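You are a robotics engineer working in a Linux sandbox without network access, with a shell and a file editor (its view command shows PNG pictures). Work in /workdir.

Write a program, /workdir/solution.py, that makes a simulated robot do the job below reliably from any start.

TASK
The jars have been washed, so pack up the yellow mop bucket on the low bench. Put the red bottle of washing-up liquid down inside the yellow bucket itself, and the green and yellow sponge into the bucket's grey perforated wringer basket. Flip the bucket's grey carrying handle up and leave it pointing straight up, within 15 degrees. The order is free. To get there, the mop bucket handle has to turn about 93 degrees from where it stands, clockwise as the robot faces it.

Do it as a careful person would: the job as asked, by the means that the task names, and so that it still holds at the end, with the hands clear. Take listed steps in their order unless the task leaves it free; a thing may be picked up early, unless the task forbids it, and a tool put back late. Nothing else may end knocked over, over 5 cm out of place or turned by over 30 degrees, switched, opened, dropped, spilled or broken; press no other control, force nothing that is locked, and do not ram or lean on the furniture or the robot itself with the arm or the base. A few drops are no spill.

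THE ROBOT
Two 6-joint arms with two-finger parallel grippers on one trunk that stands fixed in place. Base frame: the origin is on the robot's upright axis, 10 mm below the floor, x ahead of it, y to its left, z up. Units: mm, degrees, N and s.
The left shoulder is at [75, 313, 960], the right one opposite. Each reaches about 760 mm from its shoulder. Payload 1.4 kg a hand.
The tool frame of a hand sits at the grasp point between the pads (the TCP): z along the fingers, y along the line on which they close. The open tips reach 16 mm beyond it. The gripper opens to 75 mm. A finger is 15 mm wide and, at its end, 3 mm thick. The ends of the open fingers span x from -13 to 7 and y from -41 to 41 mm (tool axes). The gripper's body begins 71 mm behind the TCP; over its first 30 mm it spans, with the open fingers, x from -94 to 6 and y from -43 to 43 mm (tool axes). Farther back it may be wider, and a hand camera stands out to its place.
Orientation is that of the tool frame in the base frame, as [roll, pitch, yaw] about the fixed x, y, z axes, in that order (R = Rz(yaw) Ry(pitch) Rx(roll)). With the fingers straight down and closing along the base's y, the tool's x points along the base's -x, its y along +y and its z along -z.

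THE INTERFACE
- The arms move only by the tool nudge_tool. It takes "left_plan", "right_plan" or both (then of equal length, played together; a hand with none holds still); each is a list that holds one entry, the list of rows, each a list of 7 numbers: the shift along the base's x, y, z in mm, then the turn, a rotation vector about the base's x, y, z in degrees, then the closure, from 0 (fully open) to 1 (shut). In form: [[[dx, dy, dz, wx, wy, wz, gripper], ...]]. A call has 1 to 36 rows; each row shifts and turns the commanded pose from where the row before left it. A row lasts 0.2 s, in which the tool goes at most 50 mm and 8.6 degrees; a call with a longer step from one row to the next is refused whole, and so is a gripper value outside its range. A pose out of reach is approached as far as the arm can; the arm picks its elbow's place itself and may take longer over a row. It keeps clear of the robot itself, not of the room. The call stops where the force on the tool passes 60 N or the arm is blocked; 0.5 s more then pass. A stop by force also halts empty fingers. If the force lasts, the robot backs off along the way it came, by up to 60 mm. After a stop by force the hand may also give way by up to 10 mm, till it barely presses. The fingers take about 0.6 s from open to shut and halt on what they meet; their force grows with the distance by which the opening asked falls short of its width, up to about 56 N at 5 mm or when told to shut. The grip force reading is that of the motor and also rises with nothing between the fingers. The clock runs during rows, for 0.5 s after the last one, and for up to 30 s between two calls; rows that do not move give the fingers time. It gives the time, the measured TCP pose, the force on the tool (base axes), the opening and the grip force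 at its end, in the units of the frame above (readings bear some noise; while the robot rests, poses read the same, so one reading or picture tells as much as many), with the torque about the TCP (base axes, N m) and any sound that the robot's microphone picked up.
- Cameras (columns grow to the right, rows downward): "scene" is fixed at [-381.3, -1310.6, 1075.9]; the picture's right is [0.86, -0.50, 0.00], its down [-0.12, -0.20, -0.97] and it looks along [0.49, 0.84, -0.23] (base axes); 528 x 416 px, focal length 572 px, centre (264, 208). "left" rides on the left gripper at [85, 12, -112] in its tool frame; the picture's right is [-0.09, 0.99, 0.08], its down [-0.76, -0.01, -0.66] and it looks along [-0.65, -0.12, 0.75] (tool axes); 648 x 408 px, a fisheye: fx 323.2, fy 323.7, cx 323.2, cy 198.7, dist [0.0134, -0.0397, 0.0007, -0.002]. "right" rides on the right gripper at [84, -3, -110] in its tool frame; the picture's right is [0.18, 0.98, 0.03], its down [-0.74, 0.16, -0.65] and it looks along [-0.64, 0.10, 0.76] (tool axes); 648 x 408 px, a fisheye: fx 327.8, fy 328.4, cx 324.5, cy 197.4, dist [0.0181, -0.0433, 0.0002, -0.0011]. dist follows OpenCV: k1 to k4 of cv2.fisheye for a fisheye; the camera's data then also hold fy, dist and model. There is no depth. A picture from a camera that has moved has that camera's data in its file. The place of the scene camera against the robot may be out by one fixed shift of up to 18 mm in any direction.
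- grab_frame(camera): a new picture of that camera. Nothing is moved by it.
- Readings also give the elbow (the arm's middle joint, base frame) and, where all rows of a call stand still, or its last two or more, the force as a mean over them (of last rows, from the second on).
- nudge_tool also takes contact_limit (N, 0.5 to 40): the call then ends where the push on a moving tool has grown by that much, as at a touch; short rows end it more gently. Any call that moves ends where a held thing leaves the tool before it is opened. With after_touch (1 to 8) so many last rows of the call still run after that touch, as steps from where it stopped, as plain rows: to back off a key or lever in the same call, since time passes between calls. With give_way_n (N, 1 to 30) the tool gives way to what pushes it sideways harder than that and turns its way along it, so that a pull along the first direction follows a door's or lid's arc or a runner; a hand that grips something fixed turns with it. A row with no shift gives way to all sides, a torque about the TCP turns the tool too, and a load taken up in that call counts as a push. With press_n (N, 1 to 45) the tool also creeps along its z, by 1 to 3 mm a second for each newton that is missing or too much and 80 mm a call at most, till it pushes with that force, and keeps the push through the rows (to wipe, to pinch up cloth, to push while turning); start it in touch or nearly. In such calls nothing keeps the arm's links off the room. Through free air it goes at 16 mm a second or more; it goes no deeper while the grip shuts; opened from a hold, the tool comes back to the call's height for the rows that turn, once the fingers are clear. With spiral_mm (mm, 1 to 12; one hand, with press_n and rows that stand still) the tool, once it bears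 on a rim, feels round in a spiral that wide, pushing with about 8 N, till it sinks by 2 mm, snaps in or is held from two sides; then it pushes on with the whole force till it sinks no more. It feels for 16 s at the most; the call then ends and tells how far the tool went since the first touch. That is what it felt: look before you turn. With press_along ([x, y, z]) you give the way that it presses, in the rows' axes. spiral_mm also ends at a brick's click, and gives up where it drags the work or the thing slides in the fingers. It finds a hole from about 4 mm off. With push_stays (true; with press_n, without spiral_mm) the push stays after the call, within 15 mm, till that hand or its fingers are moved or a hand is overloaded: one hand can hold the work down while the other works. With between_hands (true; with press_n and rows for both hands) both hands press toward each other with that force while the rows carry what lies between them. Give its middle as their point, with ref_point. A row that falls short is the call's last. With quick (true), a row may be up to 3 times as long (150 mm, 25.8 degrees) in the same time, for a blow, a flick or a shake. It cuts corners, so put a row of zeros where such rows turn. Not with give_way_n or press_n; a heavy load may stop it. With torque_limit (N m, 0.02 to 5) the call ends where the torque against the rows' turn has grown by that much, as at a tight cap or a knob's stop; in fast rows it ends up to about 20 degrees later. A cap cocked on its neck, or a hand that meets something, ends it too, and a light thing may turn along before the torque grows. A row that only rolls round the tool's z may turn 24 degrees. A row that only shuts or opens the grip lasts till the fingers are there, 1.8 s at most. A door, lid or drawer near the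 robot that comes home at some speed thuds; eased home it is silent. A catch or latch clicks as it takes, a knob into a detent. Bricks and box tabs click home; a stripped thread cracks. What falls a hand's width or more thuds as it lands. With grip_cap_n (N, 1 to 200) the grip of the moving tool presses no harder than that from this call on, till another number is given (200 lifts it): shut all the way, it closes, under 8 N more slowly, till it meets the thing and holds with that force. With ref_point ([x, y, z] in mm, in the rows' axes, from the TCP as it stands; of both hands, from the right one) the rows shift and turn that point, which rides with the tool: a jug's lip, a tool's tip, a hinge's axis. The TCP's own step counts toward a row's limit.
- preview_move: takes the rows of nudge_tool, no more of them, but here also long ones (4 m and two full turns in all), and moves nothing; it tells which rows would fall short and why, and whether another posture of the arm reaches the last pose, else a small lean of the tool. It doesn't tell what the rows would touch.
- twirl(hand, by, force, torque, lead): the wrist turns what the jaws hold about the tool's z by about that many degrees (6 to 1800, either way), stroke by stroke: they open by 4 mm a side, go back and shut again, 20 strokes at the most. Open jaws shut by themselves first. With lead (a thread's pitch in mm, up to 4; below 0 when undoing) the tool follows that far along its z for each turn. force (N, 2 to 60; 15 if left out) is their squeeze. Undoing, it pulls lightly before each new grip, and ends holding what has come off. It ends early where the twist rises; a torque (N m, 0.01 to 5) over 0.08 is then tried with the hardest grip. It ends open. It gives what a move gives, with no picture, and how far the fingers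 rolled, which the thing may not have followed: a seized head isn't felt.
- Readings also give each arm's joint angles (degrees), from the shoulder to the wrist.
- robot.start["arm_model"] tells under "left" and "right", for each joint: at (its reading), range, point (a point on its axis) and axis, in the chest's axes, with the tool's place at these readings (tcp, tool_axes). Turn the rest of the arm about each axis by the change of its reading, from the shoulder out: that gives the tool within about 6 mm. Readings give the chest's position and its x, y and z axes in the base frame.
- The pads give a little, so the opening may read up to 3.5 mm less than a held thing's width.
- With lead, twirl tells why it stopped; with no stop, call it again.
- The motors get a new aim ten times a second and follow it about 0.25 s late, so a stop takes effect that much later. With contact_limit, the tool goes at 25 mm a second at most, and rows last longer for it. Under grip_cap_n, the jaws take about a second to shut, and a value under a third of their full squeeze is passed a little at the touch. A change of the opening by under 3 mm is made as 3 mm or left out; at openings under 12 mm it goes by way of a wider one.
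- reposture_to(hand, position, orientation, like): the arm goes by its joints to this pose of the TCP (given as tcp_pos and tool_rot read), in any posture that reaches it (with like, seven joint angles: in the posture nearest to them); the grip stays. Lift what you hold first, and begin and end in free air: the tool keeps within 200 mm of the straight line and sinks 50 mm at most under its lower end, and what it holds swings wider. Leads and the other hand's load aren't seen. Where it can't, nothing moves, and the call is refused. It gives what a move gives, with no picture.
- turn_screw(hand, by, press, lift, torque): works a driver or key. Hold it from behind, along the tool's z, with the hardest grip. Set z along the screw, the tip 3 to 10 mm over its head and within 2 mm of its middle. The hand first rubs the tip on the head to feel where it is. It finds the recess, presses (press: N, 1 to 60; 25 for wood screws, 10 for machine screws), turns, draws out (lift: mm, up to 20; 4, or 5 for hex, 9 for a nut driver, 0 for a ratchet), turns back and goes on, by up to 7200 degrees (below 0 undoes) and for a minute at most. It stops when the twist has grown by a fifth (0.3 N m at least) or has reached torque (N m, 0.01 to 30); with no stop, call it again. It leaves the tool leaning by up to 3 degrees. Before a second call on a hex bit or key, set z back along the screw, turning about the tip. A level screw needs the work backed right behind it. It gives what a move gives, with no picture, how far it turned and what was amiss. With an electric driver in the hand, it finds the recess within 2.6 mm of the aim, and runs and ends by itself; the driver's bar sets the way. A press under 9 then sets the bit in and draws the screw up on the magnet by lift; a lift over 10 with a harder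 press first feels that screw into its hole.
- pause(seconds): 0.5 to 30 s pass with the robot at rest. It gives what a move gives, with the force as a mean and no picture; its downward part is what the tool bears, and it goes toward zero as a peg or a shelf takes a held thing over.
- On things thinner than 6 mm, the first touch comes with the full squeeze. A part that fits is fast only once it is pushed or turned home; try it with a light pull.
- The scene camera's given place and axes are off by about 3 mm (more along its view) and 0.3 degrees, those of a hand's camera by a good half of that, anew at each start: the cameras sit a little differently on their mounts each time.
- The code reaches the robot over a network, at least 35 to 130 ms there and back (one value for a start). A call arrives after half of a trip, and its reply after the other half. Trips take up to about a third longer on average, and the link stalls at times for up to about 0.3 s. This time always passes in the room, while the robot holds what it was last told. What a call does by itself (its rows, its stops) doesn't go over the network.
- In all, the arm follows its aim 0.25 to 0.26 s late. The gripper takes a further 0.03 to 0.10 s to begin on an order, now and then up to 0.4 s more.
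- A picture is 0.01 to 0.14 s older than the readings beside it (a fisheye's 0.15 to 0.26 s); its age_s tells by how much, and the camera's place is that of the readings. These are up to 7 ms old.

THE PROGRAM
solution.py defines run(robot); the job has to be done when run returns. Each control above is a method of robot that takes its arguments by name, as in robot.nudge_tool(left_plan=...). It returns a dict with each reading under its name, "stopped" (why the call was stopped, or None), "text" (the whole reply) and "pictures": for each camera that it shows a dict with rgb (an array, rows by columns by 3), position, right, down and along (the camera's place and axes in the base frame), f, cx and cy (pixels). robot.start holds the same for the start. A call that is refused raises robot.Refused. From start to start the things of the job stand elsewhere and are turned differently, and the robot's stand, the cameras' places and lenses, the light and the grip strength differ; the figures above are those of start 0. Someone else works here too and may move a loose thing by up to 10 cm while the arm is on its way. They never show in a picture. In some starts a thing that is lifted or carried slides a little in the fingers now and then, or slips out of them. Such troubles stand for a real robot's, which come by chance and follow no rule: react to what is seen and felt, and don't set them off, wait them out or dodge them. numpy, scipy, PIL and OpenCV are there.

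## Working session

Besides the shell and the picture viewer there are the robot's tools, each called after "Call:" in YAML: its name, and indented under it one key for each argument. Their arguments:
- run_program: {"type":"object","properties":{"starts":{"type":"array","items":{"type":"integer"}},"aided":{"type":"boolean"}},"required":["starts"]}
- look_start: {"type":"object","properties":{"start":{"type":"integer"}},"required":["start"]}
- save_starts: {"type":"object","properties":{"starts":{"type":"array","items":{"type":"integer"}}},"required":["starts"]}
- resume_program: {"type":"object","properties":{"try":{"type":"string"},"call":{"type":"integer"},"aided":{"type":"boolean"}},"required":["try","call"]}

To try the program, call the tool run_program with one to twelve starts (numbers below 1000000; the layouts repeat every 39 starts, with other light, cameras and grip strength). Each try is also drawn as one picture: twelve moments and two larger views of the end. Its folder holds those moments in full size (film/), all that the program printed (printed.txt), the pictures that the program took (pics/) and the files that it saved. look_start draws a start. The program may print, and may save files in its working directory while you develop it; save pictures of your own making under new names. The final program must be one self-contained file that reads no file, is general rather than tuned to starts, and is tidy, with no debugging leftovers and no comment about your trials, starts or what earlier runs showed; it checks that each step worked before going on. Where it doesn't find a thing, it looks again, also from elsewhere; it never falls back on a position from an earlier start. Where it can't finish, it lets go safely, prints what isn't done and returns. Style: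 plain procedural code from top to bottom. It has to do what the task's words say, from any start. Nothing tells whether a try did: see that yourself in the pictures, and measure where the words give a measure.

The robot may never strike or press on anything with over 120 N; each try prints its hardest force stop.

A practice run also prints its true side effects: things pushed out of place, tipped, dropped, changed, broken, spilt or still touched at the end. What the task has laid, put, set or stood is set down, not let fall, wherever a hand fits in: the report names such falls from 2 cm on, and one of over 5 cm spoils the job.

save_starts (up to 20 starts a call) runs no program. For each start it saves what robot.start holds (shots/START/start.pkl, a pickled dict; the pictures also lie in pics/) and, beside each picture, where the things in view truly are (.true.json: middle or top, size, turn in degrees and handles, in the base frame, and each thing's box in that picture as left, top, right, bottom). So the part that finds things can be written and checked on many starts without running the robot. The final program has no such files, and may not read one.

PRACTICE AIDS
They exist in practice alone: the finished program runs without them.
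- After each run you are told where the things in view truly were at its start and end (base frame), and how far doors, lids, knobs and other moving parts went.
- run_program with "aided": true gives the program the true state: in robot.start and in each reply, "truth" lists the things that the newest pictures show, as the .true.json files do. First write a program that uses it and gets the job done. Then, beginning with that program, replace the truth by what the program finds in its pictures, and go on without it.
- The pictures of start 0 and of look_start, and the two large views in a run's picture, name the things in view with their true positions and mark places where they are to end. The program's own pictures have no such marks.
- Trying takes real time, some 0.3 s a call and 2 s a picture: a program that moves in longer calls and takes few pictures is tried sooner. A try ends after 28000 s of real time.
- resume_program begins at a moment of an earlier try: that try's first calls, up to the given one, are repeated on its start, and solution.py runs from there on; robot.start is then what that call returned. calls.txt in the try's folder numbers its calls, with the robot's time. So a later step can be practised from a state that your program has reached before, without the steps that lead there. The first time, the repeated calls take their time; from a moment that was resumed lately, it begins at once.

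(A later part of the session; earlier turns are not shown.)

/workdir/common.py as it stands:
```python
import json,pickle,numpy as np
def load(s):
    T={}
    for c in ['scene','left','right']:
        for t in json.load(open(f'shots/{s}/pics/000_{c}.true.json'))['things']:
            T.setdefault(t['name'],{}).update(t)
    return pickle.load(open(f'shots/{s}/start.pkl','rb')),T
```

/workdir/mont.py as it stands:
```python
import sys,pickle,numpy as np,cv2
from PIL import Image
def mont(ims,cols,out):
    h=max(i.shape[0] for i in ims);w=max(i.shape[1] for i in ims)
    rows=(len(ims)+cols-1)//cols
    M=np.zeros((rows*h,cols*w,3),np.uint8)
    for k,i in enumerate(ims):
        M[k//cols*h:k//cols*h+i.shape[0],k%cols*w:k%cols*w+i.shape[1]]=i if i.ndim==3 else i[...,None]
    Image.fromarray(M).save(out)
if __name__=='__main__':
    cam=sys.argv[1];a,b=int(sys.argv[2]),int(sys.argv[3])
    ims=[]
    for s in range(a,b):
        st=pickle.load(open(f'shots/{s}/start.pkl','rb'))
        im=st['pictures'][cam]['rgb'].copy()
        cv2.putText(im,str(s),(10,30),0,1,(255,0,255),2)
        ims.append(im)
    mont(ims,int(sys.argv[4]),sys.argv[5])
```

```bash
cd /workdir && cat src/f_things.py src/h_plan.py; cat lib.py t6.py
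```

```text
# ---------------------------------------------------------------- seeing the bottle, the sponge and the jar

def thing_solids(name):
    """A thing's convex parts about its middle, each with how much of it shows the thing's colour."""
    if name == 'sponge':
        corners = np.array([[45, 25], [40, 30]])[:, None] * [[1, 1], [1, -1], [-1, 1], [-1, -1]]
        return [(share, vec(corners[..., :1], corners[..., 1:], z).reshape(-1, 3))
                for share, z in ((0.5, [-14, 9]), (1.0, [9, 15]))]
    return [(share, np.vstack([ring(size, np.arange(0, 360, 30)) for size in BOTTLE[first:last]]) - 112 * UP)
            for share, first, last in ((0.4, 0, 4), (0.85, 3, 6), (0.85, 5, 7), (0.0, 7, 10))]


def patches(view, name):
    """The pixels of each patch of a thing's colour, the most vivid first."""
    colour, least = view[name] * view['free'], {'bottle': 0.36, 'sponge': 0.1}[name]
    _, labels, stats, _ = cv2.connectedComponentsWithStats((colour > least).astype(np.uint8))
    vivid = np.bincount(labels.ravel(), (colour - least).ravel()) / stats[:, 4] ** 0.75
    return [np.argwhere(labels == i)[:, ::-1] for i in np.argsort(-vivid) if i and stats[i, 4] >= 40]


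def fit_thing(w, view, name, patch, poses, low, high):
    """The pose, out of `poses(p)`, whose outline matches a patch best, and how well (1 is perfect)."""
    to_camera, solids = inv(camera_pose(w['state'], view)), thing_solids(name)
    inside = np.zeros_like(view['free'])
    inside[patch[:, 1], patch[:, 0]] = 1
    bucket = cv2.dilate(draw_bucket(view, to_camera @ bucket_pose(w['state']), w['handle']), np.ones((5, 5))) > 0
    scale = 60 / np.ptp(patch, axis=0).max()
    offset = 70 - scale * patch.mean(0)
    colour, yellow, free, bucket, inside = (
        cv2.warpAffine(image.astype(np.float32), np.c_[scale * np.eye(2), offset], (140, 140))
        for image in (view[name], view['yellow'], view['free'], bucket, inside))
    level = np.percentile(colour[inside > 0.5], 70)
    around = (cv2.dilate(inside, np.ones((31, 31))) - cv2.dilate(inside, np.ones((15, 15)))) > 0.5
    ground = np.clip(np.percentile(colour[around], 85), 0, 0.7 * level)
    paint = np.clip(4 * (colour - ground) / (level - ground) - {'bottle': 0.8, 'sponge': 1.2}[name], 0, 1)
    if name == 'sponge':
        paint = np.maximum(paint * (yellow * bucket < 0.5), np.clip(2 * yellow - 0.4, 0, 0.5) * (1 - bucket))
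    paint, seen = paint.astype(np.float32), ((free > 0.5) & ((bucket < 0.5) | (paint > 0.6))).astype(np.uint8)

    def drawings(p):
        parts = [carry(to_camera @ poses(p), points) for _, points in solids]
        corners = [np.round(16 * (scale * project(view, part) + offset)).astype(np.int32) for part in parts]
        for i, order in enumerate(np.argsort([-np.linalg.norm(part.mean(1), axis=1) for part in parts], axis=0).T):
            drawn = np.zeros_like(paint)
            for k in order:
                cv2.fillConvexPoly(drawn, cv2.convexHull(corners[k][i]), solids[k][0], 8, 4)
            yield drawn

    p, _ = optimise(lambda p: np.array([cv2.norm(drawn, paint, cv2.NORM_L2SQR, seen) for drawn in drawings(p)]),
                    low, high, 30, 12 * len(low))
    drawn = next(drawings(p[None]))
    zone = seen * (drawn + inside > 0)
    match = 1 - (zone * (drawn - paint) ** 2).sum() / ((zone * paint ** 2).sum() + 1)
    return poses(p[None])[0], match - lack((seen * drawn).sum() / (drawn.sum() + 1), 0.6)


def spot_thing(w, view, name):
    """The pose of a thing that rests on the bench, or None if the view does not show it."""
    eye, bench, best = camera_pose(w['state'], view), w['state'][2] + 3, (0.72, None)
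    for patch in patches(view, name):
        rays = sight(view, patch) @ eye[:3, :3].T
        ray = unit(rays.mean(0))
        for rank, (tipped, height, patch_height) in enumerate(RESTS[name]):
            distance = (bench + patch_height - eye[2, 3]) / min(ray[2], -1e-3)
            spot = (eye[:3, 3] + distance * ray)[:2]
            if 300 < len(patch) * (distance / view['f']) ** 2 < 16000 and np.hypot(*(spot - w['state'][:2])) < 600:
                resting = shift((bench + height) * UP) @ turn([tipped, 0, 0])
                T, match = fit_thing(w, view, name, patch, lambda p: shift(p * [1, 1, 0]) @ turn(p * UP) @ resting,
                                     [*spot - 60, -180], [*spot + 60, 180])
                best = max(best, (match - 0.05 * (rank > 0), T), key=lambda entry: entry[0])
        if best[1] is not None:
            break
    w['share'] = best[0]
    return best[1]


def refit_thing(w, view, name, expected, slack):
    """The pose of a thing that is within `slack` (a shift and a turn, in its own frame) of where it is expected."""
    covered = outline(view, [carry(inv(camera_pose(w['state'], view)) @ expected, points) for _, points in thing_solids(name)])
    patch = max(patches(view, name), key=lambda pixels: sample(covered, pixels, 0).sum(), default=None)
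    if patch is None:
        return None
    T, match = fit_thing(w, view, name, patch, lambda p: expected @ shift(p[:, :3]) @ turn(p[:, 3:]), -np.array(slack), slack)
    w['share'] = match
    return T if match > 0.65 else None


def spot_jar(w, views):
    """The middle of the big jar's foot, from its dark outline and its bright lid, or None if it is out of view."""
    grid = vec(*np.meshgrid(np.arange(200, 900, 8), np.arange(-850, 100, 8)), w['state'][2]).reshape(-1, 3)
    grid, score = grid[np.linalg.norm(grid - w['state'][:3], axis=1) > 330, None], 0
    z = np.linspace(0, 320, 14)
    r = np.interp(z, *JAR)
    radii, heights, dark = np.r_[r, r, [JAR[1][-1]] * 24], np.r_[z, z, [JAR[0][-1]] * 24], np.r_[[1] * 28, [-1] * 24]
    for view in views:
        eye = camera_pose(w['state'], view)
        x, y, height = np.moveaxis(eye[:3, 3] - grid, -1, 0)
        spread = np.degrees(np.arccos(np.clip((r + np.gradient(r, z) * (height - z)) / np.hypot(x, y), -1, 1)))
        angles = atan2(y, x) + np.c_[spread, -spread, np.tile(np.arange(0, 360, 15), (len(grid), 1))]
        light = np.where(view['free'] > 0, view['light'], np.nan)
        inner, outer = (project(view, carry(inv(eye), grid + vec(size * cos(angles), size * sin(angles), heights)))
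                        for size in (radii - 9, radii + 9))
        inner, outer = (sample(light, np.clip(pixels, 0, np.subtract(light.shape[::-1], 1)), 0) for pixels in (inner, outer))
        score = score + np.nansum(np.clip(dark * (outer - inner), -0.25, 0.25) - 0.06, axis=1)
    w['share'] = score.max()
    return grid[score.argmax(), 0] if score.max() > 0 else None


def spot_handle(w, views):
    """The angle from upright at which a smooth grey bar with two edges shows best, and how clearly."""
    angles, score = np.arange(-93, 93.1, 1.0), 0
    frames, line = bucket_pose(w['state']) @ handle_frame(angles), ring(HANDLE, np.linspace(195, 345, 61))
    along, up = unit(np.gradient(carry(frames, line), axis=1)), frames[:, None, :3, 2]
    for view in views:
        eye = camera_pose(w['state'], view)
        normal = unit(np.cross(along, carry(frames, line) - eye[:3, 3]))
        half = np.hypot(HANDLE_BAR[0] * (normal * np.cross(along, up)).sum(-1), HANDLE_BAR[1] * (normal * up).sum(-1))
        middle, edge = (project(view, carry(inv(eye), carry(frames, line) + s * half[..., None] * normal)) for s in (0, 1))
        across, colours = edge - middle, np.log(cv2.GaussianBlur(view['rgb'].astype(np.float32), (0, 0), 0.8) + 10)
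        inside, *beside = (np.stack([sample(channel, middle + s * (across + 3 * unit(across))) for channel in cv2.split(colours)], -1)
                           for s in (0, -1, 1))
        contrast = np.clip([np.linalg.norm(side - inside, axis=-1) for side in beside], 0, 0.4).mean(0)
        rough = np.clip(np.linalg.norm(np.gradient(inside, axis=1), axis=-1), 0, 0.2)
        merit = contrast - 0.12 - 2 * rough - 0.5 * np.clip(sample(view['yellow'], middle) - 0.4, 0, 1)
        score = score + (merit * sample(view['free'], middle, 0)).sum(1)
    w['score'] = score
    return angles[score.argmax()], score.max()


# ---------------------------------------------------------------- choosing poses
# Each planner lets `optimise` judge many candidates p at once, by the reach and the room that they leave.

def bearing(hand, point):
    return atan2(point[..., 1] - ARM_BASE[hand][1], point[..., 0] - ARM_BASE[hand][0])


def span(hand, point):
    return np.hypot(*(point - ARM_BASE[hand])[:2])


def nearest_hand(point):
    return min(SIDE, key=lambda hand: span(hand, point))


def attitude(heading, lean, slope, roll):
    """A tool that points down, and is then rolled, leant sideways and sloped toward a heading."""
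    return (turn(vec(0, 0, heading)) @ turn(vec(0, -slope, 0)) @ turn(vec(lean, 0, 0)) @ turn(vec(0, 0, -roll))
            @ np.diag([-1.0, 1, -1, 1]))


def rising(T, slant, heights):
    """Poses on a way up from T."""
    return shift(np.reshape(heights, (-1, 1, 1)) * vec(slant[:, 0], slant[:, 1], 1)) @ T


def plan_view(w, hand, target, distance):
    """A pose from which the hand's camera looks down on a point, as steeply as the arm allows."""
    line = np.array([-sin(22), 0, cos(22)])

    def poses(p):
        return shift(target) @ attitude(bearing(hand, target), *p.T) @ shift(-w['mount'][hand][:3, 3] - distance * line)

    def cost(p):
        T = poses(p)
        spare, arm = room(w, hand, T, OPEN)
        return (100 * T[:, 2, :3] @ line + ((p / [8, 15, 20]) ** 2).sum(1) + 3 * lack(spare, 6)
                + lack(arm.min((0, 2)), 50))

    return poses(optimise(cost, [-40, -30, -100], [40, 60, 100], 25, 36)[0][None])[0]


def plan_push(w, hand, spot, push):
    """A pose with the shut fingertips at a spot, from which they alone touch anything during a push; and its cost."""
    def poses(p):
        return shift(spot) @ attitude(bearing(hand, spot), *p.T) @ shift([0, 0, -12])

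    def cost(p):
        T = poses(p)
        spare, arm = room(w, hand, np.array([T, *(shift(h * UP - 15 * unit(push)) @ T for h in (0, 50, 110))]), 0)
        end_spare, end = room(w, hand, shift(push) @ T, 0, skip='bottle')
        least = np.minimum(arm[[0, 1, 3], ..., 16:].min((0, 1, 3)), end[3].min(-1))
        return (((p / [30, 30, 60]) ** 2).sum(1) + 3 * lack(np.minimum(spare[0], end_spare), 1) + 2 * lack(least, 18)
                + lack(arm[2, ..., 30:].min((0, 2)), 15))

    p, least_cost = optimise(cost, [-50, -30, -115], [50, 70, 115], 30, 48)
    return poses(p[None])[0], least_cost


def bottle_places(w, hand, held, p):
    """Ways out from the bottle standing in the bucket, their cost, and by how much they lack room."""
    middle = carry(bucket_pose(w['state']), vec(p[:, 0], p[:, 1], 119))
    ahead = inv(held)[..., :3, 2] - inv(held)[..., :3, 0]
    heading = bearing(hand, middle) + p[:, 2] - atan2(ahead[..., 1], ahead[..., 0])
    way = rising(shift(middle) @ turn(vec(0, 0, heading)) @ inv(held), p[:, 3:], [0, 20, 45, 80, 130, 210, 320])
    spare, arm = room(w, hand, way, RELEASE['bottle'], skip='bottle')
    points, radii = thing_balls('bottle')
    bottle = gaps(w, carry(way @ held, points))[:2] - radii
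    least = np.minimum(arm[:2].min((0, 1, 3)), bottle.min((0, 1, 3)) - 3)
    fault = lack(least, 9) + lack(spare.min(0), 4) + lack(arm[3].min((0, 2)), 20)
    return way, lack(least, 25) + 3 * fault + 5 * (p[:, 3:] ** 2).sum(1), fault


def sponge_places(w, hand, held, p):
    """Ways out from the sponge with its low end on the basket's floor, their cost, and by how much they lack room."""
    floor = carry(bucket_pose(w['state']), vec([BASKET_X], 0, BASKET_FLOOR[2] + 3))
    T = attitude(bearing(hand, floor), p[:, 3], p[:, 4], p[:, 5])
    points, radii = thing_balls('sponge')
    turned = carry(T @ held, points)
    offset = p[:, :3] - np.c_[turned.mean(1)[:, :2], (turned[..., 2] - radii).min(1)]
    x, y, z = np.moveaxis(turned + offset[:, None], -1, 0)
    way = rising(shift(floor + offset) @ T, p[:, 6:], [0, 15, 35, 60, 85, 115, 165])
    spare, arm = room(w, hand, way, RELEASE['sponge'])
    inside = (BASKET_FLOOR[0] + 0.33 * z - np.hypot(x, y) - radii).min(1)
    entry = (gaps(w, carry(way[2:] @ held, points))[:2] - radii).min((0, 1, 3))
    least = np.minimum(arm[:2].min((0, 1, 3)), np.minimum(inside + 6, entry + 3))
    fault = lack(least, 9) + lack(spare.min(0), 2) + lack(arm[3].min((0, 2)), 20)
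    cost = 0.3 * lack(least, 16) + 10 * fault + 0.85 * p[:, 2] + 0.15 * z.mean(1) + 2 * (p[:, 6:] ** 2).sum(1)
    w['dbg'] = p[0, 2], least[0]
    return way, cost, fault + 0.4 * lack(8, p[:, 2])


def bottle_grasps(w, hand, p):
    """Pinches of the standing bottle's cap, and their cost."""
    cap = carry(w['bottle'], vec([0], 0, CAP))
    return shift(cap) @ attitude(bearing(hand, cap) + p[:, 0], 0, p[:, 1], 0), (p[:, 0] / 60) ** 2


def sponge_top(w):
    """A level frame on top of the sponge, with x along it."""
    sponge = w['sponge']
    return shift(sponge[:3, 3] + abs(sponge[2, :3]) @ [45, 30, 15] * UP) @ turn(atan2(sponge[1, 0], sponge[0, 0]) * UP)


def sponge_grasps(w, hand, p):
    """Pinches across the sponge, from either end, and their cost: deep, square and central ones hold best."""
    end, along, depth, lean, skew, slope = p.T
    T = (sponge_top(w) @ turn(vec(0, 0, 180 * (end > 0))) @ shift(vec(along, 0, -depth)) @ turn(vec(lean, 0, 0))
         @ attitude(skew, 0, slope, 0))
    return T, 1.5 * lack(depth, 12) + (lean / 6) ** 2 + (skew / 4) ** 2 + (along / 16) ** 2


GRASPS = {'bottle': (bottle_grasps, [-110, -25], [110, 55]),
          'sponge': (sponge_grasps, [-1, -28, 7, -12, -10, -45], [1, 28, 14, 12, 10, 55])}
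PLACES = {'bottle': (bottle_places, [-140, -75, -130, -0.3, -0.3], [-75, 75, 130, 0.3, 0.3]),
          'sponge': (sponge_places, [-45, -45, 0, -50, -20, -118, -0.6, -0.6], [45, 45, 45, 50, 75, 118, 0.6, 0.6])}


def plan_grasp(w, hand, name):
    """The grasp that best suits both picking a thing up and putting it in, and by how much each lacks room."""
    (grasps, low, high), (places, place_low, place_high) = GRASPS[name], PLACES[name]

    def judge(p):
        T, cost = grasps(w, hand, p[:, :len(low)])
        spare, arm = room(w, hand, np.array([T, T @ shift([0, 0, -50]), shift(70 * UP) @ T]), OPEN, skip=name)
        fault = (lack(spare.min(0), 2) + lack(arm[2].min((0, 2)), 3) + lack(arm[2, ..., 30:].min((0, 2)), 12)
                 + lack(arm[:2].min((0, 1, 3)), 10) + lack(arm[3].min((0, 2)), 20))
        comfort = 0.1 * lack(arm[[0, 1, 3]].min((0, 1, 3)), 50) + 0.1 * lack(spare.min(0), 15)
        _, place_cost, place_fault = places(w, hand, inv(T) @ w[name], p[:, len(low):])
        return cost + 12 * fault + comfort + place_cost, T, fault, place_fault

    found = []
    for quarter in np.ndindex(2, 2):
        bounds = np.array([low + place_low, high + place_high])
        bounds[quarter, [0, 1]] = bounds[:, :2].mean(0)
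        found.append(optimise(lambda p: judge(p)[0], *bounds, 7 * bounds.shape[1], 60))
    w['p'] = min(found, key=lambda entry: entry[1])[0]
    return [part[0] for part in judge(min(found, key=lambda entry: entry[1])[0][None])[1:]]


def plan_place(w, hand, name):
    """The way out, in the bucket's frame, from where the held thing is best put down, and its lack of room."""
    places, low, high = PLACES[name]
    p, _ = optimise(lambda p: places(w, hand, w['held'], p)[1], low, high, 80, 150)
    way, _, fault = places(w, hand, w['held'], p[None])
    return inv(bucket_pose(w['state'])) @ way[:, 0], fault[0]


def handle_stroke(w, hand, p, angles):
    """Poses in which the edge of the shut fingers bears on the handle at these angles; also how steeply that edge
    meets it, and the way outward from the bow. p holds the spot on the bow, the tool's attitude and its change."""
    frames, face = bucket_pose(w['state']) @ handle_frame(angles), np.sign(w['handle'])
    spot = carry(frames, ring(np.add(HANDLE, [HANDLE_BAR[0], HANDLE_BAR[0], -face * HANDLE_BAR[1]]), p[:, 0] - 90))
    out = unit(vec(sin(p[:, 0]) / HANDLE[0], -cos(p[:, 0]) / HANDLE[1], 0)) @ np.swapaxes(frames[:, :3, :3], 1, 2)
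    lift = face * frames[:, None, :3, 2]
    progress = np.clip(1 - abs(angles) / 75, 0, 1)[:, None, None]
    T = attitude(bearing(hand, spot), *np.moveaxis(p[:, 1:4] + progress * p[:, 4:], -1, 0))
    middles = carry(T, np.array([[7.0, 7, 0], [7, -7, 0], [-17, 5, 0], [-17, -5, 0]]))
    edges = middles - carry(T, np.array([[6.0, 3, 15], [6, -3, 15], [-8, 3, 16], [-8, -3, 16]]))
    normal = np.cross(np.cross(out, lift), edges.mean(2))
    first = (middles * normal[:, :, None]).sum(-1).argmax(-1)[..., None, None]
    middle, edge = (np.take_along_axis(points, first, 2)[:, :, 0] for points in (middles, edges))
    return shift(spot - middle) @ T, atan2((edge * lift).sum(-1), (edge * out).sum(-1)), out


def plan_handle(w, hand):
    """The cost and the p of the best stroke that wedges under the handle and swings it upright."""
    angles = w['handle'] * np.array([1, 1, 0.8, 0.55, 0.3, 0])

    def cost(p):
        T, ramp, out = handle_stroke(w, hand, p, angles)
        T[0] = shift(30 * out[0]) @ T[0]
        spare, arm = room(w, hand, T, 0, angles[:, None])
        return (abs(ramp[0] - 10 - 0.62 * abs(angles[0])) + lack(30, abs(ramp[-1] - 10)) + 5 * lack(spare.min(0), 5)
                + 2 * lack(np.minimum(arm[0], arm[1] + 3)[..., 16:].min((0, 2)), 12) + 2 * lack(arm[2:].min((0, 1, 3)), 30)
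                + ((p / [20, 300, 300, 80, 20, 20, 20]) ** 2).sum(1))

    return optimise(cost, [-62, -70, -30, -115, -50, -50, -50], [62, 70, 80, 115, 50, 50, 50])[::-1]
import pickle,glob,sys,time,os
from common import *
from mont import mont
SRC=''.join(open(f).read() for f in sorted(glob.glob('src/*.py')))
exec(SRC)
from vis0 import truepose
np.set_printoptions(precision=2,suppress=True,linewidth=220)
def replay(run,upto=99):
    L=pickle.load(open(run+'/log.pkl','rb'))[:upto]
    w=dict(read=L[0]['read'],mount={},state=np.r_[500,0,385,np.zeros(25)],cov=first_covariance(),handle=93.)
    V=[make_view(w,l['cam'],l['pic']) for l in L[:3]];search_bucket(w,V)
    for l in L[3:]:
        w['read']=l['read'];V.append(make_view(w,l['cam'],l['pic']));track_bucket(w,V[-1])
    return w,V,L
def gam(im):return (255*(im/255.)**0.7).astype(np.uint8)
from lib import *
ims=[]
for a in sys.argv[2:]:
    r,idx=a.split(':',1);L=pickle.load(open(f'runs/{r}/log.pkl','rb'))
    for i in eval(idx):
        im=gam(L[i]['pic']['rgb']);cv2.putText(im,f"{r} {i%len(L)} {L[i]['cam']} {L[i]['tag']}",(10,400),0,.6,(255,0,255),2);ims.append(im)
mont(ims,int(sys.argv[1]),'v/a.png')
```

```bash
cd /workdir && cut -c1-260 runs/012_start22/full.txt | head -60; cat runs/012_start22/printed.txt | head -50; ls runs/012_start22
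```

```text
[3 c3 t8] l lookout lag [-1.4  2.6  0.1] w 74.9 0.0 | None m 0.72 true (-86.0, 0) B [-0.8  1.9  1.7] [595.0, 116.0] 93.0
[4 c6 t16] r lookout lag [ 1.  -0.  -0.3] w 74.9 0.1 | [-3.6 -1.7  3.7] yaw -55 tilt 0 m 0.91 true (None, None) B [-1.2  0.6  1.7] [595.0, 116.0] 93.0
jar [ 560.  -490.   388.7] [570.0, -493.0, 804.0]
[5 c8 t20] r found lag [ 2.1 -0.2 -1.5] w 74.9 0.0 | [ 3.3 -4.9  3.7] yaw 126 tilt 0 m 0.97 true (None, None) B [-1.2  0.6  1.7] [595.0, 116.0] 93.0
  plan sponge right 0.0 10.7293606906236 [ -0.8  27.8  10.5   0.1   1.6 -23.8 -34.9   5.3  34.8   0.3  60.4  10.3  -0.2   0.1] (np.float64(34.823401726559), np.float64(9.115668715089985))
   draw 35 (np.float64(0.7446590974216201), 35)
VIA (array([0.]), array([27.1]))
[6 c11 t43] l push [439.8 117.  588.7] [-59.    0.1  -0. ] cost 6 lag [1.2 1.5 0.9] w 74.9 0.0 B [-2.3  0.   2. ] [595.0, 116.0] 93.0
LOST left 7 [592.7 116.  389.  359.9] True [593.  116.6 388.9 360.1]
[8 c16 t51] l push lag [ 1.4 -0.7  0.6] w 0.0 43.2 B [-2.   0.6  1.9] [595.0, 116.0] 93.0
[8 c17 t53] l push lag [-1.   1.8 -2.1] w 0.0 43.1 B [-2.   0.6  1.9] [595.0, 116.0] 93.0
[8 c18 t56] l push lag [20.3 -7.8  6.2] w 0.0 42.8 B [31.  -1.4  1.9] [562.0, 118.0] 93.0
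[8 c19 t59] l push lag [ 2.5  0.6 -1.1] w 0.0 43.3 B [33.  -2.4  1.9] [560.0, 119.0] 93.0
[9 c22 t64] l drawn -34 lag [-0.6  0.3 -1.3] w 0.0 43.1 B [ 1.1 -2.   2. ] [559.0, 119.0] 93.0
VIA (array([0.]), array([27.3]))
[10 c25 t77] r found lag [ 1.4  0.9 -3.5] w 74.9 0.0 | [ 4.  -3.2  4. ] yaw -54 tilt 0 m 0.97 true (None, None) B [ 1.1 -2.   2. ] [559.0, 119.0] 93.0
  plan sponge right 0.0 1.6196713287049995 [  0.7  27.9  10.7   0.1   2.4 -22.3 -18.7  11.3  12.    1.6  59.7  11.4  -0.1   0. ] (np.float64(12.049178321762499), np.float64(9.052262062071517))
VIA (array([0.]), array([10.9]))
[11 c28 t89] r close lag [ 0.9 -0.4 -0.1] w 74.9 0.1 | [-10.7   1.2   6.3] yaw -53 tilt 0 m 0.99 true (None, None) B [ 1.1 -2.   2. ] [559.0, 119.0] 93.0
    moved [-14.7   4.4   2.3] depth -0.8401595194434772
[11 c33 t96] r shut lag [-0.2 -0.2 -0.1] w 38.0 0.0 B [ 1.1 -2.   2. ] [559.0, 119.0] 93.0
[12 c34 t96] r held lag [-0.2 -0.2 -0.1] w 38.0 0.0 | None | [ -9.7   3.2 -10.3] yaw -54 tilt 0 m 0.46 true (None, None) B [ 1.1 -2.   2. ] [559.0, 119.0] 93.0
[12 c35 t98] r lifted W 0.0 lag [-0.9 -0.6 -0.3] w 38.0 0.0 B [ 1.1 -2.   2. ] [559.0, 119.0] 93.0
[13 c36 t98] r held lag [-0.9 -0.6 -0.3] w 38.0 0.0 | None | [-10.5   1.8  29.6] yaw -54 tilt 0 m -0.10 true (None, None) B [ 1.1 -2.   2. ] [559.0, 119.0] 93.0
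  place fault 1.296738342368861 (np.float64(11.241845855922152), np.float64(9.018695977950475))
VIA (array([0.2]), array([17.3]))
[14 c38 t108] r held lag [ 2.9 -1.7  1.5] w 38.0 0.2 | None | [138.4 375.1 357.7] yaw 149 tilt 83 m 0.24 true (None, None) B [ 1.1 -2.   2. ] [559.0, 119.0] 93.0
[15 c43 t113] r held lag [-2.1 -0.4 -0.9] w 38.0 0.0 | None | [129.2 375.2 305.5] yaw 150 tilt 82 m 0.25 true (None, None) B [ 1.1 -2.   2. ] [559.0, 119.0] 93.0
[16 c45 t115] r held lag [ 1.9 -0.4  2.2] w 38.0 0.0 | None | [129.4 374.1 253.5] yaw 149 tilt 83 m 0.06 true (None, None) B [ 1.1 -2.   2. ] [559.0, 119.0] 93.0
[16 c53 t126] r down lag [ 0.5 -1.9 -2.7] w 38.0 0.0 B [ 1.1 -2.   2. ] [559.0, 119.0] 93.0
[16 c54 t127] r unloaded lag [ 2.5 -2.6 -0.7] w 38.0 0.1 B [ 1.1 -1.   2. ] [559.0, 118.0] 93.0
[17 c55 t127] r held lag [ 2.5 -2.6 -0.7] w 38.0 0.1 | None | [125.3 368.1 180.9] yaw 147 tilt 83 m 0.43 true (None, None) B [ 1.1 -1.   2. ] [559.0, 118.0] 93.0
[17 c56 t128] r open lag [ 4.5 -1.1  2.5] w 69.9 0.1 B [ 4.1 -0.   2. ] [556.0, 117.0] 93.0
VIA (array([0.]), array([6.6]))
  packed? sponge 0.0
  packed? sponge 0.0
[21 c65 t150] l found lag [ 1.8 -0.4 -1.8] w 0.0 43.5 | [ 3.5 -3.9  1.7] yaw -61 tilt 90 m 0.84 true (None, None) B [3.9 2.1 1.7] [556.0, 117.0] 93.0
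VIA (array([0.]), array([26.7]))
[22 c68 t164] r found lag [ 2.  -0.1 -2.3] w 69.9 0.0 | None m 0.72 true (None, None) B [3.9 2.1 1.7] [556.0, 117.0] 93.0
[24 c72 t172] r found lag [ 2.9  1.6 -0.3] w 69.9 0.0 | None m 0.72 true (None, None) B [2.9 1.6 1.3] [556.0, 117.0] 93.0
VIA (array([0.]), array([26.7]))
VIA (array([0.]), array([26.7]))
[27 c79 t196] r found lag [-0.7 -0.3 -5.1] w 69.9 0.2 | None m 0.72 true (None, None) B [0.7 1.3 1.2] [556.0, 117.0] 93.0
VIA (array([0.]), array([26.7]))
VIA (array([0.]), array([26.8]))
[29 c85 t217] r found lag [2.3 0.6 0.1] w 69.9 0.1 | None m 0.72 true (None, None) B [0.4 1.3 1. ] [556.0, 117.0] 93.0
[32 c90 t224] r found lag [-4.7 -0.2 -4.7] w 69.9 0.1 | None m 0.72 true (None, None) B [1.4 1.5 1. ] [556.0, 117.0] 93.0
VIA (array([0.]), array([26.7]))
VIA (array([0.]), array([26.7]))
[35 c97 t248] r found lag [ 0.9  0.6 -1.7] w 69.9 0.1 | None m 0.72 true (None, None) B [1.4 1.4 1.4] [556.0, 117.0] 93.0
VIA (array([0.]), array([13.1]))
VIA (array([0.]), array([12.9]))
[38 c102 t258] r found lag [ 1.2  0.2 -1.2] w 69.9 0.1 | None m 0.72 true (None, None) B [1.6 1.2 1.8] [556.0, 117.0] 93.0
Trying again: the sponge is not to be seen on the bench
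[39 c104 t260] r found lag [ 0.  -0.3 -1. ] w 69.9 0.0 | None m 0.72 true (None, None) B [1.6 1.2 1.8] [556.0, 117.0] 93.0
[42 c109 t268] r found lag [-2.7  1.  -6.1] w 69.9 0.1 | None m 0.72 true (None, None) B [1.2 1.3 1.8] [556.0, 117.0] 93.0
VIA (array([0.]), array([26.6]))
VIA (array([0.]), array([26.7]))
[45 c116 t293] r found lag [ 2.4  0.8 -0.7] w 69.9 0.1 | None m 0.72 true (None, None) B [1.  1.  2.1] [556.0, 117.0] 93.0
VIA (array([0.]), array([26.7]))
LOST left 7 [592.7 116.  389.  359.9] True [593.  116.6 388.9 360.1]
[9 c22 t64] l drawn -34 lag [-0.6  0.3 -1.3] w 0.0 43.1 B [ 1.1 -2.   2. ] [559.0, 119.0] 93.0
Trying again: the sponge is not to be seen on the bench
Trying again: the sponge is not to be seen on the bench
Trying again: the sponge is not to be seen on the bench
Trying again: stopped in row 1 (right hand): the held thing left the tool; the commanded pose is now the measured one
Trying again: the sponge is not to be seen on the bench
Trying again: the sponge is not to be seen on the bench
Trying again: stopped in row 29 (left hand): the arm was blocked (hand on something outside); the commanded pose is now the measured one
LOST left 130 [579.6 129.3 389.3 348.4] True [689.1  94.9 389.2 -10.2]
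[131 c305 t795] l drawn 81 lag [12.5 -2.8 15. ] w 0.0 42.8 B [2.1 0.9 2.2] [687.0, 94.0] 86.2
Trying again: there is no room for a push
Trying again: there is no room for a push
Trying again: the bottle is not to be seen on the bench
Trying again: the bottle is not to be seen on the bench
Trying again: the bottle is not to be seen on the bench
Trying again: the bottle is not to be seen on the bench
Trying again: the bottle is not to be seen on the bench
Trying again: the bottle is not to be seen on the bench
Trying again: the bottle is not to be seen on the bench
Trying again: the bottle is not to be seen on the bench
Trying again: the bottle is not to be seen on the bench
Trying again: there is no room for a push
Trying again: there is no room for a push
Trying again: there is no room for a push
Trying again: stopped in row 4 (right hand): the force on the tool passed its limit at 81 N (the readings are from after the stop); the commanded pose
LOST right 289 [688.4 168.8 389.4   1.4] True [681.  171.5 389.4   0.6]
[291 c637 t1443] r handle 89.0 clarity -5 each [array([91.,  5.]), array([75., -2.])] lag [  41.7 -111.  -198.7] w 0.0 0.1 B [ 3.1 -0.5  2.4] [678.0, 
LOST right 292 [681.1 171.5 389.4   0.5] True [680.9 171.7 389.4   0.3]
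LOST right 294 [680.9 171.7 389.4   0.3] True [680.8 171.8 389.4   0.3]
[297 c655 t1474] r handle 77.0 clarity -3 each [array([53.,  1.]), array([74., -2.])] lag [   0.6 -178.6 -128.3] w 0.0 0.2 B [ 3.  -0.3  2.4] [678.0, 
[301 c670 t1499] r handle 74.0 clarity -2 each [array([-93.,   0.]), array([74., -2.])] lag [ -65.6 -278.4  -55.3] w 0.0 0.1 B [ 3.1 -0.3  2.4] [678.0
[305 c685 t1526] r handle 75.0 clarity -2 each [array([-93.,   0.]), array([75., -2.])] lag [ -42.  -319.5  -77.3] w 0.0 0.1 B [ 3.1 -0.3  2.4] [678.0
{'sponge': False, 'bucket back': False, 'bottle': False, 'handle': False}
calls 687 t 1530.2 cpu 154
calls.pkl
calls.txt
film
film.png
full.txt
log.pkl
pics
printed.txt
solution.py
```

```bash
cd /workdir && export OMP_NUM_THREADS=1 OPENBLAS_NUM_THREADS=1; python t6.py 3 '012_start22:[10,11,12,13,14,16,17,18,21]'; python - <<'E'
import pickle
C=pickle.load(open('/workdir/runs/012_start22/calls.pkl','rb'))
for i in range(26,37):
    n,kw,r=C[i]
    print(i,n,{k:(v if 'plan' not in k else (len(v[0]),[round(x,2) for x in v[0][-1]])) for k,v in kw.items()},r.get('right_width'),r.get('right_grasp_force'),r.get('stopped'))
print(C[32][2]['text'][:1500])
print([ (t['name'],t) for t in C[33][2]['truth'] if 'spon' in t['name']])
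E
```

```text
26 nudge_tool {'right_plan': (24, [0.29, 0.39, 0.08, -0.12, -0.04, 0.47, 0.0])} 74.9 0.1 None
27 grab_frame {'camera': 'right'} None None None
28 nudge_tool {'right_plan': (8, [-0.17, -0.5, -2.24, 0.01, 0.0, 0.0, 0.0])} 74.9 0.0 None
29 nudge_tool {'right_plan': (2, [1.34, 0.97, 0.73, 0.38, -0.3, 0.08, 0.0])} 74.9 0.1 None
30 nudge_tool {'right_plan': (2, [0.72, 0.61, 1.51, 0.06, 0.05, -0.15, 0.0])} 74.9 0.1 None
31 nudge_tool {'right_plan': (3, [1.89, 1.07, 1.27, 0.11, -0.21, -0.01, 0.0])} 74.9 0.0 None
32 nudge_tool {'right_plan': (1, [0.0, 0.0, 0.0, 0.0, 0.0, 0.0, 0.49]), 'grip_cap_n': 200} 38.0 0.0 None
33 grab_frame {'camera': 'right'} None None None
34 nudge_tool {'right_plan': (7, [-0.16, -0.09, 2.44, -0.01, 0.01, 0.0, 0.49])} 38.0 0.0 None
35 grab_frame {'camera': 'right'} None None None
36 nudge_tool {'right_plan': (33, [-0.67, 1.46, 0.0, 0.34, 0.13, -0.04, 0.49])} 38.0 0.2 None
t: 95.7
left_tcp_pos: [285.9, 455.9, 1064.7]
left_tool_rot: [-179.8, 25.5, -145.0]
left_wrist_force: [0.9, 0.3, 1.1]
left_mean force: [1.68, 0.2, 1.27]
left_moment: [0.04, 0.06, 0.03]
left_width: 0.0
left_grasp_force: 43.2
left_joint angles: [-34.7, -10.5, 0.0, 95.6, 69.5, 89.9, 0.2]
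left_elbow: [37.2, 284.0, 1220.0]
right_tcp_pos: [462.9, -208.8, 413.9]
right_tool_rot: [-176.7, -20.8, -52.7]
right_wrist_force: [1.0, 2.2, -5.7]
right_mean force: [2.42, 1.37, -5.45]
right_moment: [-0.06, 0.01, 0.0]
right_width: 38.0
right_grasp_force: 0.0
right_joint angles: [26.3, 112.6, 0.0, 57.8, 1.9, 109.7, -102.9]
right_elbow: [296.0, -182.8, 858.1]
right joints allow a turn about the tool's z of: [230.0, -10.0]
chest position: [-0.0, -0.0, 960.0]
chest axes: [[1.0, 0.0, 0.0], [0.0, 1.0, 0.0], [0.0, 0.0, 1.0]]
[('sponge', {'name': 'sponge', 'centre': [482.0, -242.0, 420.0], 'corners': [[518.0, -274.0, 402.0], [471.0, -194.0, 400.0], [445.0, -209.0, 439.0], [492.0, -290.0, 438.0]], 'top_z': 452.0})]
```

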